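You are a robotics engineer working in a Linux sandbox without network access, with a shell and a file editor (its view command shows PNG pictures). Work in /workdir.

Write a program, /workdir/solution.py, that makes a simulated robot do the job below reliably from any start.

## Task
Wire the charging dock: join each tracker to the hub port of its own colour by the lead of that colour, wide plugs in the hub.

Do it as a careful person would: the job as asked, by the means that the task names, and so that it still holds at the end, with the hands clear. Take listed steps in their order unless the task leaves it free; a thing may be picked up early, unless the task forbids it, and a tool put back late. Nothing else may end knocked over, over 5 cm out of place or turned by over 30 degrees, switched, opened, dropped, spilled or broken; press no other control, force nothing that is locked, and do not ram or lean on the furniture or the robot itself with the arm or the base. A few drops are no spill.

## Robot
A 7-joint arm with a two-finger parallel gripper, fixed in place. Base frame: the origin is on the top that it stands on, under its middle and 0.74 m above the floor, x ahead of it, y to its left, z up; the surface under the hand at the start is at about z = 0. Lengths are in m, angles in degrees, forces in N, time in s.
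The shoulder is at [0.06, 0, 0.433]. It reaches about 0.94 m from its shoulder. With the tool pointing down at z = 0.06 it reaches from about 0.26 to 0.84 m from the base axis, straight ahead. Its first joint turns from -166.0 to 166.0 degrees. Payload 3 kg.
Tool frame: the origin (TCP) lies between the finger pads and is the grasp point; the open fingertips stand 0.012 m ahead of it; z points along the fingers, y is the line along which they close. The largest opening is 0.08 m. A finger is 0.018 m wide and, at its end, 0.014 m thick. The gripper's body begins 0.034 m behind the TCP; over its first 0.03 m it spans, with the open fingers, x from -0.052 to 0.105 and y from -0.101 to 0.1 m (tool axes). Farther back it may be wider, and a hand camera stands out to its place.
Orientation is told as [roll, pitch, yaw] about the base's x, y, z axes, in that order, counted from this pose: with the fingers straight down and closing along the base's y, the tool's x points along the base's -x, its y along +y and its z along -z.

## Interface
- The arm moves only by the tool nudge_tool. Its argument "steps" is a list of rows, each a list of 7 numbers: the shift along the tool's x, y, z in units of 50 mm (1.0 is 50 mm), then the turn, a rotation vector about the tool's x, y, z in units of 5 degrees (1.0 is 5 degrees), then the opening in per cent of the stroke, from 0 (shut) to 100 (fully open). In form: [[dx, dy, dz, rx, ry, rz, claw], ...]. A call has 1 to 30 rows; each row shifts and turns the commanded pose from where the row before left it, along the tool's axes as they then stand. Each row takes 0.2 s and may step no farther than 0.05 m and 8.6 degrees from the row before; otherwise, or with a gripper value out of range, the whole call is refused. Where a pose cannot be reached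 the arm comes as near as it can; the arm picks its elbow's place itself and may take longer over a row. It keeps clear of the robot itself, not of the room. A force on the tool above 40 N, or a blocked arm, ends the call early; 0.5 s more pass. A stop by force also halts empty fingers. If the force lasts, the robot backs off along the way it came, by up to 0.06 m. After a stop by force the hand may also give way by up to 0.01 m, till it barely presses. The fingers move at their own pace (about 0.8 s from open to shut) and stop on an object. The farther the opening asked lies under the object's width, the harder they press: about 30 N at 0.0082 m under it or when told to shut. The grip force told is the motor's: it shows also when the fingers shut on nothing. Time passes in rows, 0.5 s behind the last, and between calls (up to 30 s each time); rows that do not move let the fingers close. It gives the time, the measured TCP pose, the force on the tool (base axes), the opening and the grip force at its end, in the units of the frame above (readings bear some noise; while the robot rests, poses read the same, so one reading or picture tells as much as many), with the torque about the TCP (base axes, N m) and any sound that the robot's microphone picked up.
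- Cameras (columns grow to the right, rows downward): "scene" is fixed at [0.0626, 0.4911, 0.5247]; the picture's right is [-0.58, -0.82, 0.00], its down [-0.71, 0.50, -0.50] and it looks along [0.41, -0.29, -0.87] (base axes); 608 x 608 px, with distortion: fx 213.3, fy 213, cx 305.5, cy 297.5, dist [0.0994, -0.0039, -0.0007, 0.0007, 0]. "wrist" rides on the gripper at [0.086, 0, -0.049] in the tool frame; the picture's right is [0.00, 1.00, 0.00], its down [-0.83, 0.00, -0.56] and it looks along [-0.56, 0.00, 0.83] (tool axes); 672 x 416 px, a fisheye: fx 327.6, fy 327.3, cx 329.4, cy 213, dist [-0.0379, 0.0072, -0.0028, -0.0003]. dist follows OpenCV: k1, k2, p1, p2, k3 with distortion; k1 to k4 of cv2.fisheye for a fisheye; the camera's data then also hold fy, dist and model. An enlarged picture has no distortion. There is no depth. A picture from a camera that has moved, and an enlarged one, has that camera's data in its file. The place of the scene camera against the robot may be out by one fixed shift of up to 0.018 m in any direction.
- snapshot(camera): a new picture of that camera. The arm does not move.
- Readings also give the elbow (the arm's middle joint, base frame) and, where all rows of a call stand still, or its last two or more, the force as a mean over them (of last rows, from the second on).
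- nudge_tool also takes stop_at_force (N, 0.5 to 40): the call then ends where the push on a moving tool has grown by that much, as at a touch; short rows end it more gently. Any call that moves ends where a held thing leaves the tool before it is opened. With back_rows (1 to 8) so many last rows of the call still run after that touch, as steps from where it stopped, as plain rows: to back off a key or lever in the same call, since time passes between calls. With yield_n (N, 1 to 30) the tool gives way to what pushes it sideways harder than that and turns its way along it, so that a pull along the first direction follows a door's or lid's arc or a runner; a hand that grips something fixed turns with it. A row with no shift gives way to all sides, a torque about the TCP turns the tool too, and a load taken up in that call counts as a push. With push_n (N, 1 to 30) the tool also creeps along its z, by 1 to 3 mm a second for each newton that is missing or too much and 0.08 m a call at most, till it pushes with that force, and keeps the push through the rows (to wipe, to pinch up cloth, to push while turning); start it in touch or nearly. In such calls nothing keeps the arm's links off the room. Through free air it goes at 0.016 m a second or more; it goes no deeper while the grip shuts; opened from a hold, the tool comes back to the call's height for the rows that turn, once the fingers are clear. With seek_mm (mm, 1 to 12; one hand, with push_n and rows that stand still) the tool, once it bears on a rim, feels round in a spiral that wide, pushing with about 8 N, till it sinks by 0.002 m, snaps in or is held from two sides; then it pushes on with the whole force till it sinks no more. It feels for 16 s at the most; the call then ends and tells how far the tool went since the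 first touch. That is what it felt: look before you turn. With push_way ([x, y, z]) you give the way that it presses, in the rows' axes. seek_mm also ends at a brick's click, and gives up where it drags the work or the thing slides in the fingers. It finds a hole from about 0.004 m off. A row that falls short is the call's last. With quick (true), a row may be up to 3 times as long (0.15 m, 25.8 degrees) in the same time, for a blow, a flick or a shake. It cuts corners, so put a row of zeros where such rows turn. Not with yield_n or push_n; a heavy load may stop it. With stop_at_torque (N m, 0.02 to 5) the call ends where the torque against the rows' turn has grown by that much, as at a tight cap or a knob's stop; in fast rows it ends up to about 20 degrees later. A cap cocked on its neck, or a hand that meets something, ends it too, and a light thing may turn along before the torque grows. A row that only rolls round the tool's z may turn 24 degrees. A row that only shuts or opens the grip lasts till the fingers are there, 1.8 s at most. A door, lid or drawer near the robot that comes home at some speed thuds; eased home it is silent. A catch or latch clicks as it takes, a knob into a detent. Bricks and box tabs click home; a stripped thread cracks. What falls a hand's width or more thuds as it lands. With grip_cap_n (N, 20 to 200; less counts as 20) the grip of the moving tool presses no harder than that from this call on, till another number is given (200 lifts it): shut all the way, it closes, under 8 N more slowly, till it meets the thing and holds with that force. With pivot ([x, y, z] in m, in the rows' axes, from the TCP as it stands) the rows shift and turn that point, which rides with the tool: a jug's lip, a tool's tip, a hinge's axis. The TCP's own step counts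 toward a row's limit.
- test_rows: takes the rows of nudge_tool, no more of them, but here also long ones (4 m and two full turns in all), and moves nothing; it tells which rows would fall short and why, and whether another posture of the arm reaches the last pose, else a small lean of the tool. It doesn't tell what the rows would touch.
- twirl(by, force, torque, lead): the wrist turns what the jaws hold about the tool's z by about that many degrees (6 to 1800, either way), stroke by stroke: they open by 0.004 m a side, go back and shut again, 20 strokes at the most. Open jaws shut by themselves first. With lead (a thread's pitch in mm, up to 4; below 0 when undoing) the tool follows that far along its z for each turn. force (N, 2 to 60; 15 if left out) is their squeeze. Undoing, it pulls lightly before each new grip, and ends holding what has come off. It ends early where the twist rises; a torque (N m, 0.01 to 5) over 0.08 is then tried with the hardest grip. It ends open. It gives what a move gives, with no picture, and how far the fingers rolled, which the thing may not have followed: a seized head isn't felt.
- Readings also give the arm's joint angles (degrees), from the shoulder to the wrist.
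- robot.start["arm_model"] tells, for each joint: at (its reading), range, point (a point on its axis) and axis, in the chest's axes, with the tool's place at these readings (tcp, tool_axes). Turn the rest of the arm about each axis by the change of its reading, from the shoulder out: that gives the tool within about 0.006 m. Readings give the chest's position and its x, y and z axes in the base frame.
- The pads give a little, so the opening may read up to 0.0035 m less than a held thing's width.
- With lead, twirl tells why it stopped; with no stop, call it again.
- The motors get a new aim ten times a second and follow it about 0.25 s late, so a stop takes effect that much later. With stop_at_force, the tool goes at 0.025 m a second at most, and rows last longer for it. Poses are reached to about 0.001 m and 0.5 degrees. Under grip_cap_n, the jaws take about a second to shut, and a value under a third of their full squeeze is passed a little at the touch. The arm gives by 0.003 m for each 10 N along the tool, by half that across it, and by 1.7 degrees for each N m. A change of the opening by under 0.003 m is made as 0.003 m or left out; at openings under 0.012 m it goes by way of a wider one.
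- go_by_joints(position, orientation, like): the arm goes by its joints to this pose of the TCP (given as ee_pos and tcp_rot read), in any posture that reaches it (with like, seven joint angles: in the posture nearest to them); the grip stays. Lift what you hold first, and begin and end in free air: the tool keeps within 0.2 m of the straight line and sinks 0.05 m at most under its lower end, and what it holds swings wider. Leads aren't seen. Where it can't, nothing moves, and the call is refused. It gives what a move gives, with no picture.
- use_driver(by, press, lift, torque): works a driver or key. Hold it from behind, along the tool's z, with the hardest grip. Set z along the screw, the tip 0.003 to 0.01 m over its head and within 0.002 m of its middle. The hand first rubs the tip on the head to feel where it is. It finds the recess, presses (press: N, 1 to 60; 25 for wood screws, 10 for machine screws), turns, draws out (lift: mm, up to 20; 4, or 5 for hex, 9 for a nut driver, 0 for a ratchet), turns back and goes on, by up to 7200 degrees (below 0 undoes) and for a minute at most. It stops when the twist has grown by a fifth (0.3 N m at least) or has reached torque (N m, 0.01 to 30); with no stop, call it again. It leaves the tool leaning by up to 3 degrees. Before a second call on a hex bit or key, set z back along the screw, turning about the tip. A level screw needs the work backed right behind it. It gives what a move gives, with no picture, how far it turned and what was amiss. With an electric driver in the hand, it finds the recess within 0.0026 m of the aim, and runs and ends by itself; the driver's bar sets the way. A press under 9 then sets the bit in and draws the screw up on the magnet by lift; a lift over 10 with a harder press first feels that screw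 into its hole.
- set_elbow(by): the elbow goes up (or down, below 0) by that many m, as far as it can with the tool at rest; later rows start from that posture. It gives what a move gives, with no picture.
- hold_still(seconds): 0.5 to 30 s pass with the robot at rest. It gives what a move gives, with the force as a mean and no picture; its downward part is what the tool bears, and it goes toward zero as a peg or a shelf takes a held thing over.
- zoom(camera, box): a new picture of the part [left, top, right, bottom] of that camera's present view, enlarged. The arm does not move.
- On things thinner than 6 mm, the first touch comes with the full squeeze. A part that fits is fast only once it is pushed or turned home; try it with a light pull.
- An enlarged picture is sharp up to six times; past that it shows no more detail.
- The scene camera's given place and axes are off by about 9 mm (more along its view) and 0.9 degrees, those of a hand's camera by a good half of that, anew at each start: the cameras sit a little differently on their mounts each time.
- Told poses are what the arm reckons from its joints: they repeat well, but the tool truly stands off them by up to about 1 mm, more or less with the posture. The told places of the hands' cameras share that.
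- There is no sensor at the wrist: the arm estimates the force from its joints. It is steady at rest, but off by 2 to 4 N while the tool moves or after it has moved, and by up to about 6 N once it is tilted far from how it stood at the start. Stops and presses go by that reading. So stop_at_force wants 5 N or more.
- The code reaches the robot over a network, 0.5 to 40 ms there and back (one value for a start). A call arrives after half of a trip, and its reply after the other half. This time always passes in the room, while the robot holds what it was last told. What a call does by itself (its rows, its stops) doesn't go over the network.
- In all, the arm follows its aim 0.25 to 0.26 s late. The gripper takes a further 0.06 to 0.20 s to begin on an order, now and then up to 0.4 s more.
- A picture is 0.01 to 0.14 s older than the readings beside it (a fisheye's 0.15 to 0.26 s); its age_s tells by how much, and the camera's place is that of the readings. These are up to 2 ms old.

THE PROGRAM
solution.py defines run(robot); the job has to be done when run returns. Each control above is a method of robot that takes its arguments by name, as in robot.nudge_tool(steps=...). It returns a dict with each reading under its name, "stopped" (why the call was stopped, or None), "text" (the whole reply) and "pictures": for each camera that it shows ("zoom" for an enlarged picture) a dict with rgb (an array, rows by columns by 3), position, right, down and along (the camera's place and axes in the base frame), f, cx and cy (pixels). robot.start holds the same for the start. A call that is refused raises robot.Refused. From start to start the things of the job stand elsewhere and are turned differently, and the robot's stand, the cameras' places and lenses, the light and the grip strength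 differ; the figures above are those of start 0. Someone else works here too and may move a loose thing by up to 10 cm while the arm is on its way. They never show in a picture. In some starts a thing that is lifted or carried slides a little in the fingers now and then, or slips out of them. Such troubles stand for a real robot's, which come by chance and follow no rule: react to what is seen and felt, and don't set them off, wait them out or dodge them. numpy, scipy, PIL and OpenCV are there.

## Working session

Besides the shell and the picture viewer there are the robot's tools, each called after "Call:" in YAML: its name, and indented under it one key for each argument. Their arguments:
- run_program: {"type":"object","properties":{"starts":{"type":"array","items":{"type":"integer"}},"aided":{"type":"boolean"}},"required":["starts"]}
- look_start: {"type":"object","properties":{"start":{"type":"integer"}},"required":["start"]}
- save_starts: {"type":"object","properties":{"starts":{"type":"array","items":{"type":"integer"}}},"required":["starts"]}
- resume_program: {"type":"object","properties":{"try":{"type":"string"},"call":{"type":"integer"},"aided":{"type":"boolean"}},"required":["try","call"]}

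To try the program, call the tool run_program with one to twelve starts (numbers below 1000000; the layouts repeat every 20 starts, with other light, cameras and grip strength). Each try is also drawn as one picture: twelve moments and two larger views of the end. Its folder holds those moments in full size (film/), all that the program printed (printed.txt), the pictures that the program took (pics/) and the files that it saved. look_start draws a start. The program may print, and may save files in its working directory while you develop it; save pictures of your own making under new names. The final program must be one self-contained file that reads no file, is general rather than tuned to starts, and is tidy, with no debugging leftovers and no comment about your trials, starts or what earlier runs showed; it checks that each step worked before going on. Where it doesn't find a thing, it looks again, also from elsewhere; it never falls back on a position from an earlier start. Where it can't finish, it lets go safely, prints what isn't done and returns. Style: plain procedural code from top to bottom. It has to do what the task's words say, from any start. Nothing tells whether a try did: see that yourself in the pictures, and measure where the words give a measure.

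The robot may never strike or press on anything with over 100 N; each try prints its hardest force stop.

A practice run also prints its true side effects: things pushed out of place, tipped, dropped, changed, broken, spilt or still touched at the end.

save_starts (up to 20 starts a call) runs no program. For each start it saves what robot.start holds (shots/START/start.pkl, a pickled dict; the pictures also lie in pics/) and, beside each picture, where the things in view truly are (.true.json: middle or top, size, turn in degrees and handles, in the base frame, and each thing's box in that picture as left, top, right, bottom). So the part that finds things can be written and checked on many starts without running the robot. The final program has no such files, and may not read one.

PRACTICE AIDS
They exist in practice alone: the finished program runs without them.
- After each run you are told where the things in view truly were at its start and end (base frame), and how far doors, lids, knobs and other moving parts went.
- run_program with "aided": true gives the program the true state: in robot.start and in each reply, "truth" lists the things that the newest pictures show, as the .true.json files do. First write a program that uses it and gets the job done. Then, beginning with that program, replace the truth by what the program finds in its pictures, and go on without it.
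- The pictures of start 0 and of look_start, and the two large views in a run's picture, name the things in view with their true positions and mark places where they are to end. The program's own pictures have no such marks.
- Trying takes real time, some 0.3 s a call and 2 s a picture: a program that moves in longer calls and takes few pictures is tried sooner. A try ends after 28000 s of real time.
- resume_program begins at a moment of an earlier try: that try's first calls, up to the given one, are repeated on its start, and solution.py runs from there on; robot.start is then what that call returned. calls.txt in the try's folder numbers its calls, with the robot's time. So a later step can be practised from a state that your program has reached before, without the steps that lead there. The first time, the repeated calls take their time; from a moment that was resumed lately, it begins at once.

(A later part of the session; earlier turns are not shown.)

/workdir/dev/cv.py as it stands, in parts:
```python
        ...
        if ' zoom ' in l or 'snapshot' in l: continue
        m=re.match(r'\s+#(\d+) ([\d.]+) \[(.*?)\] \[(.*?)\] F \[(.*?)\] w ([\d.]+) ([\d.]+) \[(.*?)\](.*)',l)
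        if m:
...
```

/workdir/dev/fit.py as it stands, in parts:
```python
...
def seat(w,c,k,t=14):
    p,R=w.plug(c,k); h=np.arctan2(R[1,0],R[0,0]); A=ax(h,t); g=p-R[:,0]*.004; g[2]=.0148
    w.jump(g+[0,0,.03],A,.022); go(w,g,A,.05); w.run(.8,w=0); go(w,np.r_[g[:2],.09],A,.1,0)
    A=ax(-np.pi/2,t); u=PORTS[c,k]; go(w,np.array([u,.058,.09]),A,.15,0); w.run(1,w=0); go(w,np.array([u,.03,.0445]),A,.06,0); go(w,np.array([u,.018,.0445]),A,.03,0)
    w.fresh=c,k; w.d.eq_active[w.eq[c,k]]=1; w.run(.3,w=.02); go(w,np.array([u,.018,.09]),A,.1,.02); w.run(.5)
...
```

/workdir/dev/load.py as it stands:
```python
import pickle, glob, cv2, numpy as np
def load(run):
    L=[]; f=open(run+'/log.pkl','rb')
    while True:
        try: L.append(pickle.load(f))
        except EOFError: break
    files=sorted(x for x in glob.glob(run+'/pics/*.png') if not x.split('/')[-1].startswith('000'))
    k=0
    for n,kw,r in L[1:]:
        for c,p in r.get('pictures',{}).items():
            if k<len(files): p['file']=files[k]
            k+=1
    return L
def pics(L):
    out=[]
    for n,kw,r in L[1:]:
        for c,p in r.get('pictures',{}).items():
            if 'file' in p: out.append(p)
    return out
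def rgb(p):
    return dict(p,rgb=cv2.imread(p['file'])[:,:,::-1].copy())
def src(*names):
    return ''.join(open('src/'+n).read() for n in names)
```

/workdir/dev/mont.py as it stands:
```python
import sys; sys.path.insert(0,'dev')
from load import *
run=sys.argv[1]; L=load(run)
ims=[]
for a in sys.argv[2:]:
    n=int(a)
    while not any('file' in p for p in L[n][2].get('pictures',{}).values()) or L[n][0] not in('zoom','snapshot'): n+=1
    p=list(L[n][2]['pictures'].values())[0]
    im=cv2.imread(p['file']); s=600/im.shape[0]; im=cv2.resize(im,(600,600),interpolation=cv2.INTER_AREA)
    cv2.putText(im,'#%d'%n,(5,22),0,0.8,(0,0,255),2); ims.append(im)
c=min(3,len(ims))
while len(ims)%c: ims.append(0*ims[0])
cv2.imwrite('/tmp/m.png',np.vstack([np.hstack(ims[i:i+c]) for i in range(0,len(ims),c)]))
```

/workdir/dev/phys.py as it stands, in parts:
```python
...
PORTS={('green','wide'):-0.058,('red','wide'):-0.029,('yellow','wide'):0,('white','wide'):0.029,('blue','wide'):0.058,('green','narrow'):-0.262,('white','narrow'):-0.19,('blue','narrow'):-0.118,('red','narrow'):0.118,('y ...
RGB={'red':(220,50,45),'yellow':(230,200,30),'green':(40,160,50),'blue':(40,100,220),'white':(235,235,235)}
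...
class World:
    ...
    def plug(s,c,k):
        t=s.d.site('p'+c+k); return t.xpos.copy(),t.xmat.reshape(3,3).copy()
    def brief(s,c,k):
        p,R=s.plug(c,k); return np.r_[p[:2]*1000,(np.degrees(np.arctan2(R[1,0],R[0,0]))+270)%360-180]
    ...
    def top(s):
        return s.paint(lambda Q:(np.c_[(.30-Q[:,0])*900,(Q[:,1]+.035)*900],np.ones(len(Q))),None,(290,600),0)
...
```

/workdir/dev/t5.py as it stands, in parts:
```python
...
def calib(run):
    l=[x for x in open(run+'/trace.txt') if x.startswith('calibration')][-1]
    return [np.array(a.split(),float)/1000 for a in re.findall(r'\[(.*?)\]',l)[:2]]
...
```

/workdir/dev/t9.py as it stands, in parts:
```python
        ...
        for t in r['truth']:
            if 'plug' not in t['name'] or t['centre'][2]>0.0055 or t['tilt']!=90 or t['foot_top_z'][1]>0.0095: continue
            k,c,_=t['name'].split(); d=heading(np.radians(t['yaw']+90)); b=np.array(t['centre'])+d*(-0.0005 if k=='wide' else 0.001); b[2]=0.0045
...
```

View /tmp/m.png

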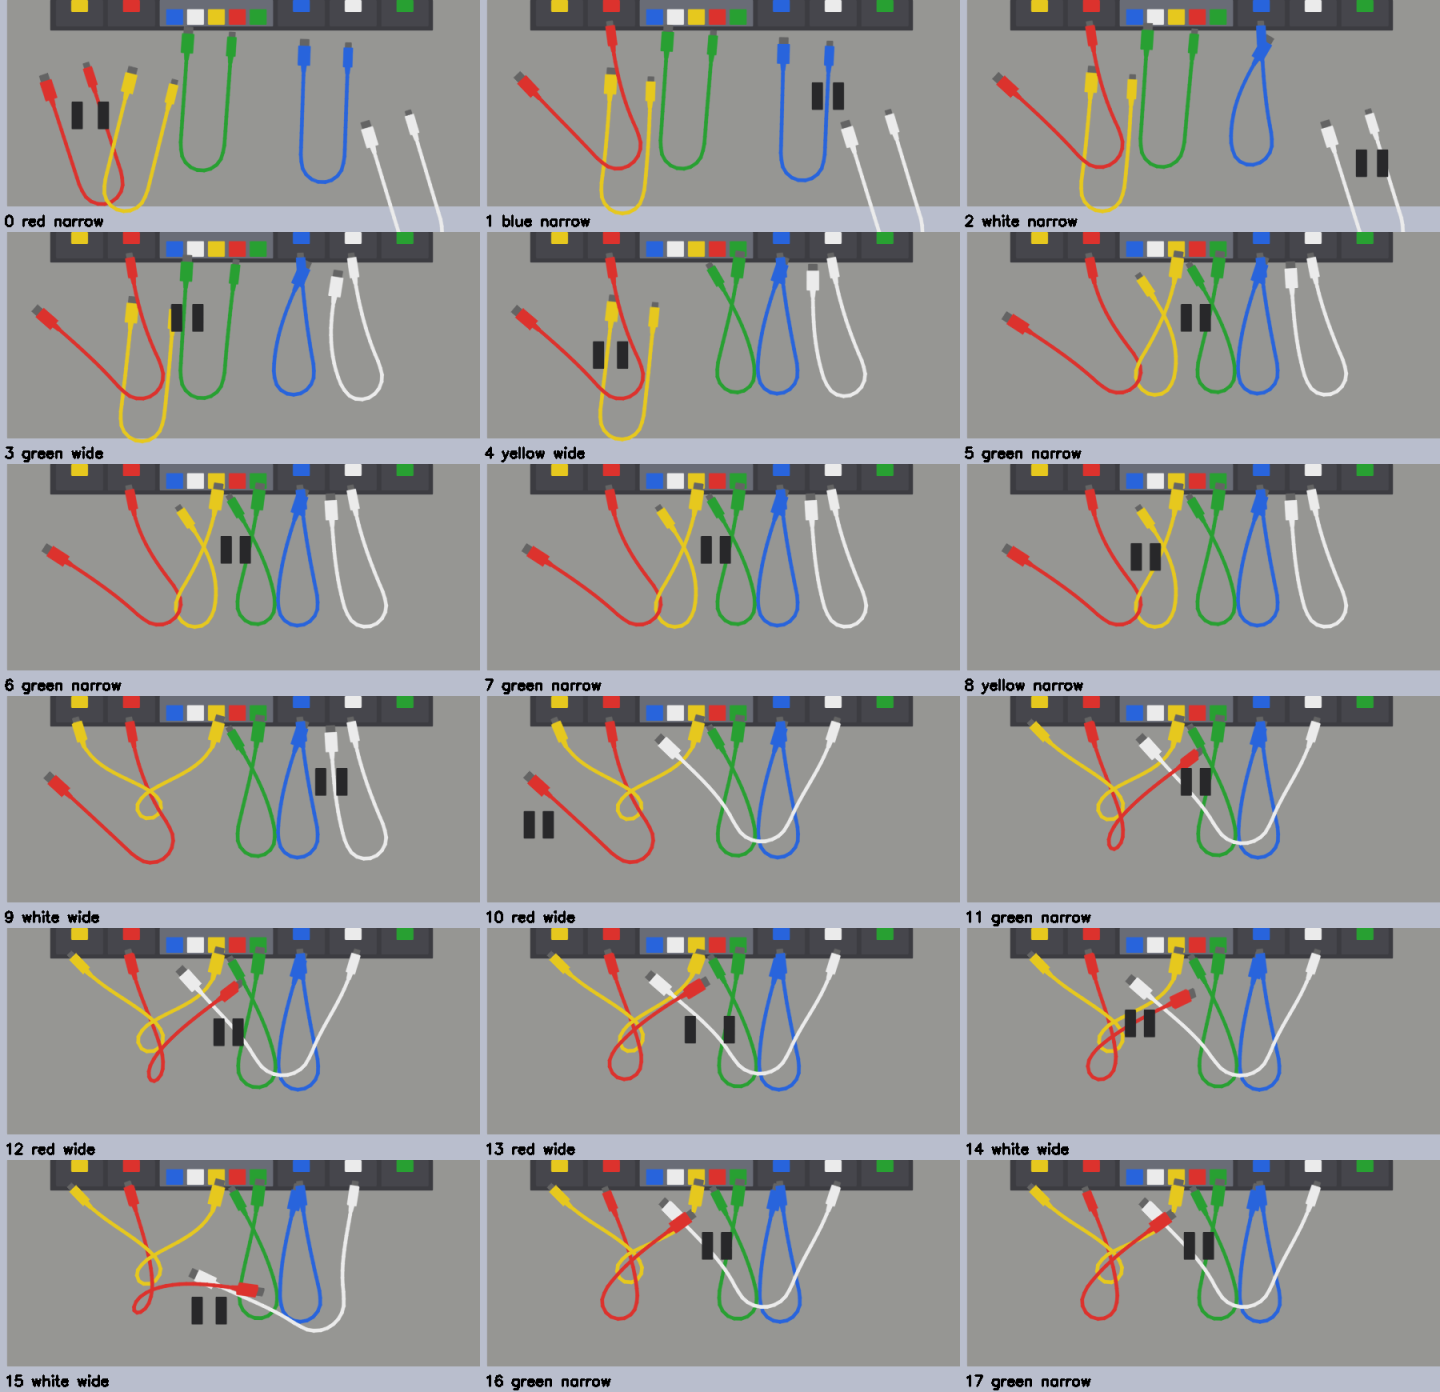

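```bash
cd /workdir; cat > dev/ex1.py <<'E'
import sys; sys.path.insert(0,'dev')
from fit import *
def case(n,c,k):
    w=World(n,cols=[c]); m='wide' if k=='narrow' else 'narrow'; b0=w.brief(c,m); seat(w,c,k); return n,c,k,b0,w.brief(c,m),w.plug(c,m)[1][2,2],w.top()
if __name__=='__main__':
    from multiprocessing import Pool
    with Pool(2) as p: R=p.starmap(case,[(n,c,k) for c in RGB for k in W for n in range(0,20,2)])
    for c in RGB:
        for k in W:
            print(c,k,'first, port %d:'%(PORTS[c,k]*1000),' '.join('%d>(%d %d %d%s)'%(r[3][0],*r[4],'' if r[5]>.8 else ' flip%.1f'%r[5]) for r in sorted(R,key=lambda r:r[3][0]) if r[1:3]==(c,k)))
    ims=[np.min([np.where((r[6]==(150,150,147)).all(-1,keepdims=True),255,r[6]) for r in R if r[1:3]==(c,k)],0).astype(np.uint8) for c in RGB for k in W]
    cv2.imwrite('/tmp/m.png',np.vstack([np.hstack(ims[i:i+2]) for i in range(0,10,2)])[:,:,::-1])
E
OMP_NUM_THREADS=1 python3 dev/ex1.py
```

```text
red wide first, port -29: 68>(57 134 106) 75>(62 139 107) 84>(73 128 97) 134>(119 107 72 flip0.0) 145>(117 83 61 flip0.0) 145>(125 66 54 flip0.0) 168>(151 93 65 flip0.0) 175>(161 68 57 flip-0.0) 186>(161 96 67 flip-0.0) 191>(153 59 54 flip-0.0)
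red narrow first, port 118: 128>(179 85 35) 136>(182 107 49) 143>(181 109 47) 194>(198 111 52) 196>(193 65 25) 203>(201 55 22) 229>(229 98 43) 233>(232 85 43) 241>(239 58 30) 242>(241 86 43)
yellow wide first, port 0: -38>(-59 94 -39) 32>(39 66 78) 32>(32 37 45) 40>(42 36 46) 61>(51 81 85) 71>(60 59 67) 75>(69 38 47) 87>(77 48 53) 93>(87 42 51) 105>(98 50 57)
yellow narrow first, port 190: 22>(44 113 -89) 92>(103 52 -55) 92>(104 97 -87) 94>(110 58 -64) 121>(128 74 -77) 124>(125 39 -49) 134>(137 29 -39) 141>(141 27 -38) 154>(155 34 -43) 165>(166 35 -42)
green wide first, port -58: -83>(-117 87 -36) -74>(-96 52 -4) -71>(-73 33 22) -69>(-80 41 11) -69>(-71 38 18) -63>(-62 37 26) -54>(-54 25 26) -20>(-23 30 39) 7>(3 36 46) 36>(31 41 52)
green narrow first, port -262: -27>(-40 88 61) -25>(-41 49 50) -12>(-43 28 45) -10>(-25 69 59) -9>(-23 74 60) -7>(-18 101 69) 6>(-46 35 46) 40>(-47 44 48) 66>(-43 49 50) 97>(-32 61 55)
blue wide first, port 58: -193>(-182 105 -71) -192>(-177 75 -60) -182>(-168 40 -50) -182>(-172 97 -66) -178>(-170 115 -71) -170>(-161 59 -53) -164>(-156 61 -52) -161>(-151 39 -45) -149>(-142 30 -41) -91>(-87 91 -49)
blue narrow first, port -118: -132>(-139 45 -52) -131>(-130 40 -43) -121>(-116 37 -30) -121>(-120 36 -34) -119>(-124 38 -37) -111>(-108 30 -12) -105>(-101 39 -17) -100>(-97 38 -15) -90>(-91 20 -14) -31>(-30 80 36)
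white wide first, port 29: -303>(-196 76 -59) -300>(-72 87 -43) -297>(552 99 -84) -295>(-192 57 -53) -294>(447 96 -97) -289>(-220 90 -69) -287>(-202 95 -66) -284>(-128 116 -61) -276>(556 447 -102) -271>(-205 113 -72)
white narrow first, port -190: -264>(47 244 68 flip0.2) -264>(-149 39 1) -246>(-284 297 -41 flip-1.0) -243>(-235 74 -84) -243>(-242 27 -37) -234>(-228 51 -62) -228>(-229 63 -75) -227>(-184 22 -23) -226>(-231 69 -81) -213>(-166 43 -11)WARNING: Nan, Inf or huge value in QACC at DOF 21. The simulation is unstable. Time = 7.1000.

WARNING: Nan, Inf or huge value in QACC at DOF 19. The simulation is unstable. Time = 6.0440.

WARNING: Nan, Inf or huge value in QACC at DOF 2. The simulation is unstable. Time = 6.0280.

WARNING: Nan, Inf or huge value in QACC at DOF 3. The simulation is unstable. Time = 7.0040.

WARNING: Nan, Inf or huge value in QACC at DOF 7. The simulation is unstable. Time = 7.0960.
```

View /tmp/m.png

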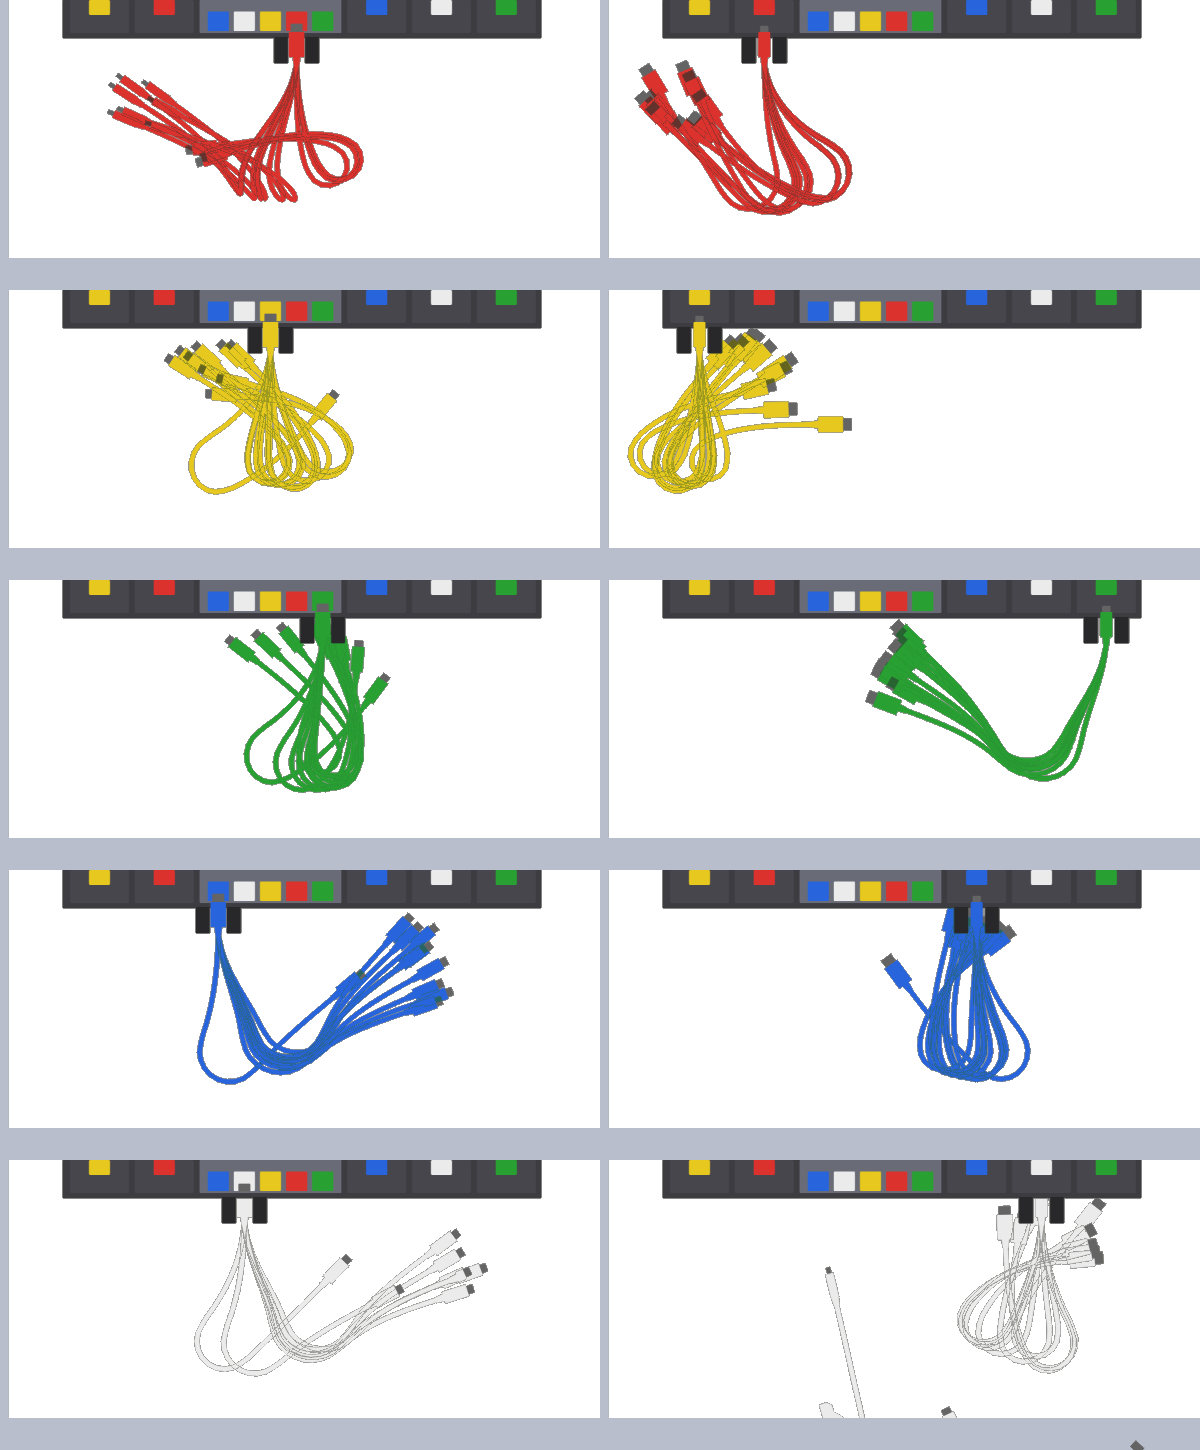

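```bash
cd /workdir; cat > dev/inhand.py <<'E'
import sys,re; sys.path.insert(0,'dev')
from load import *
for run in sys.argv[1:]:
    L=load(run); n=0
    for l in open(run+'/trace.txt'):
        m=re.match(r'\s+#(\d+)',l)
        if m: n=int(m[1])
        if l.startswith('====='): w=l.split(); name=f'{w[2]} {w[1]} plug'; kind=w[2]
        if l.startswith('grip'): g=l[6:30]
        if l.startswith('in hand '+kind if 'kind' in dir() else 'zzz'):
            t=[t for t in L[n][2].get('truth',[]) if t['name']==name]; r=L[n-1][2]
            if t: t=t[0]; print(run[-2:],n,name[:-5],g,re.sub(r'\s+',' ',l[8+len(kind):-1]),'| true',(np.array(t['centre'])*1000-np.array(r['ee_pos'])*1000).round(1),t['tilt'],t['yaw'],t['foot_top_z'])
E
python3 dev/inhand.py runs/013_start* | cut -c1-230; python3 dev/mont.py runs/013_start21 59 104 108 45 75 174
```

```text
21 31 wide green [-0.004, 14.0, 0.0, 0.03  0.88 [-0.5 1.7 -0. -4. 0. ] 0.88 [-0.5 0.9 0.8 -2.5 8.5] False | true [  0.4  -4.5 -10.3] 90 180.0 [0.075, 0.084]
21 45 narrow red [-0.004, 14.0, 0.0, 0.0,  0.71 [-0.5 2.9 0. -1.4 0. ] 0.83 [ -0.5 -1.5 3.5 1.5 -13.9] True | true [  0.3  -3.2 -10.7] 90 -180.0 [0.074, 0.084]
21 59 narrow white [-0.004, 14.0, 0.0, 0.0,  1.03 [ -0.4 2.3 -0. -22.2 0. ] 1.07 [ -0.4 -1.5 0.6 0.7 -280.8] True | true [ -0.2  -3.6 -10.8] 91 180.0 [0.075, 0.085]
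21 75 narrow blue [-0.004, 25.0, 0.0, 0.0,  0.83 [ -0.4 0.9 -0. -11.9 0. ] 0.82 [ -0.4 -0.8 2.6 -12.4 6.2] False | true [  0.3  -3.7 -13.3] 90 179.0 [0.073, 0.082]
21 90 narrow yellow [-0.004, 14.0, 0.0, 0.01  0.81 [-0.5 0.2 0. -2.4 0. ] 0.83 [-0.4 -2.4 2.5 -3.6 13. ] False | true [ -0.6  -2.6 -11. ] 94 -180.0 [0.072, 0.084]
21 104 wide white [-0.009, 14.0, 0.524, 0.  0.87 [-0.4 -1.4 -0. 3.6 0. ] 0.93 [ -0.4 -5. 1.7 -0.6 -138. ] True | true [  0.  -15.3  -9. ] 94 180.0 [0.075, 0.088]
21 108 wide white [-0.009, 14.0, 0.524, 0.  0.95 [-0.2 -0.1 -0. -4.2 0. ] 0.98 [ -0.3 -3.2 4.7 -9.6 137. ] True | true [  0.  -16.1  -4.5] 110 179.0 [0.071, 0.096]
21 174 narrow green [-0.004, 25.0, 0.175, 0.  0.45 [ 0.1 22.7 0. -73.4 0. ] 0.58 [ -0.1 20.3 7.3 -33.6 -308.1] True | true [-0.2 17.1 -6.4] 78 -179.0 [0.075, 0.093]
28 37 narrow white [-0.005, 35.0, 0.0, 0.0,  1.04 [-0.2 -0.4 -0. 9.5 0. ] 1.08 [ -0.1 -1. 1.3 5. -91.6] True | true [ -0.4  -5.8 -11.2] 93 -180.0 [0.073, 0.085]
28 51 narrow red [-0.009, 14.0, 0.0, 0.0,  0.89 [-0.3 -0.1 -0. 4.4 0. ] 0.89 [-0.3 -0.8 0.8 4.4 16.5] False | true [  0.1  -7.9 -11.6] 91 -180.0 [0.074, 0.083]
28 77 wide yellow [-0.005, 35.0, 0.349, 0.  0.93 [-0.4 -3.8 0. 15. 0. ] 0.92 [ -0.3 -4. 0.6 14.4 -44.8] False | true [ -0.4  -9.8 -12.4] 90 -179.0 [0.074, 0.083]
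28 91 wide green [-0.004, 25.0, 0.175, 0.  0.93 [-0. -1.3 0. 11.5 0. ] 0.91 [ 0. -1. -0.7 10.2 13.7] False | true [ -0.2  -6.  -12.5] 91 -179.0 [0.073, 0.083]
28 131 wide blue [-0.025, 7.0, 0.0, -0.00  0.9 [ 0.6 0.9 -0. 35.6 0. ] 0.91 [ 0.6 1.8 -1.2 34.1 -5. ] False | true [  0.9 -24.9 -10.5] 90 -178.0 [0.076, 0.085]
28 146 wide red [-0.025, 7.0, 0.0, -0.00  0.91 [ -0.9 0.7 -0. -25.8 0. ] 0.92 [ -0.9 1.5 -1. -27.7 -1.7] False | true [ -0.8 -25.  -10.3] 90 178.0 [0.076, 0.085]
28 161 narrow yellow [-0.025, 7.0, 0.0, -0.00  0.91 [ 0.4 0.2 -0. 32.2 0. ] 0.91 [ 0.4 -1. 1.5 31.5 10. ] False | true [  0.4 -24.3  -9.9] 90 -178.0 [0.076, 0.085]
28 198 narrow blue [-0.005, 35.0, 0.0, 0.01  0.93 [-0.3 -0.6 -0. 18.6 0. ] 0.91 [ -0.3 -1.5 2.9 17.3 -14.3] False | true [ -0.6  -4.9 -11.9] 88 -179.0 [0.074, 0.084]
32 28 narrow red [-0.004, 14.0, 0.0, 0.0,  0.84 [ 0.1 0.9 0. -1.9 0. ] 0.81 [ 0.1 -0.5 0.7 -0.7 -59.6] False | true [-0.1 -1.8 -9.6] 90 180.0 [0.074, 0.084]
32 42 narrow blue [-0.004, 25.0, 0.0, 0.0,  0.85 [-0.2 0.3 0. -6. 0. ] 0.86 [-0.2 -0.2 0.8 -6.2 3.2] False | true [  0.5  -2.6 -11.6] 90 -180.0 [0.074, 0.083]
32 56 narrow white [-0.004, 14.0, 0.0, 0.0,  1.01 [ 0.2 1.4 -0. 10.8 0. ] 1.06 [ -0. -1.3 -0.4 10.3 -281.5] True | true [-0.1 -2.4 -9.1] 90 -179.0 [0.075, 0.084]
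32 72 wide green [-0.004, 14.0, 0.0, 0.0,  0.88 [ 0.2 1.2 -0. 7.9 0. ] 0.88 [ 0.2 2.2 -1. 7.2 2. ] False | true [-0.2 -3.4 -9.5] 90 -179.0 [0.075, 0.084]
32 86 wide yellow [-0.004, 25.0, 0.0, 0.0,  0.85 [-0. -0.6 -0. 7.6 0. ] 0.88 [ -0.1 -0.6 0.1 8.6 -43.5] False | true [  0.2  -5.7 -13.5] 87 -179.0 [0.07, 0.081]
32 118 narrow yellow [-0.004, 14.0, -0.175, 0  0.84 [ 0.1 0.1 0. -7. 0. ] 0.83 [ 0. -2.3 1.4 -6.7 -70.8] False | true [  0.1  -2.2 -10.3] 90 180.0 [0.074, 0.083]
32 132 wide blue [-0.006, 43.0, 0.349, 0.  0.68 [ -0.2 -5.8 0. -15.6 0. ] 0.69 [ -0.2 -5.6 0.7 -0.4 -240.1] True | true [  0.  -10.7 -13. ] 80 -180.0 [0.069, 0.086]
32 156 wide white [-0.025, 7.0, 0.0, -0.00  0.87 [ 2.4 -1. -0. 88.7 0. ] 0.94 [ 2. -2.4 2.7 114. 161.2] True | true [  1.8 -26.8 -24.3] 50 178.0 [0.047, 0.086]
32 163 wide white [-0.025, 7.0, 0.0, -0.00  0.88 [ -0.3 0.1 0. -13.3 0. ] 0.74 [ -1.4 -3.4 3.9 -47.6 131.5] True | true [ -3.1 -25.1 -26.8] 43 -172.0 [0.042, 0.084]
32 170 wide white [-0.025, 7.0, 0.0, -0.00  0.86 [ 0.6 0.5 0. 10.6 0. ] 0.88 [ -0.5 -5.8 3.7 7.4 -27.4] True | true [ -2.8 -24.8 -27.5] 41 -171.0 [0.041, 0.084]
```

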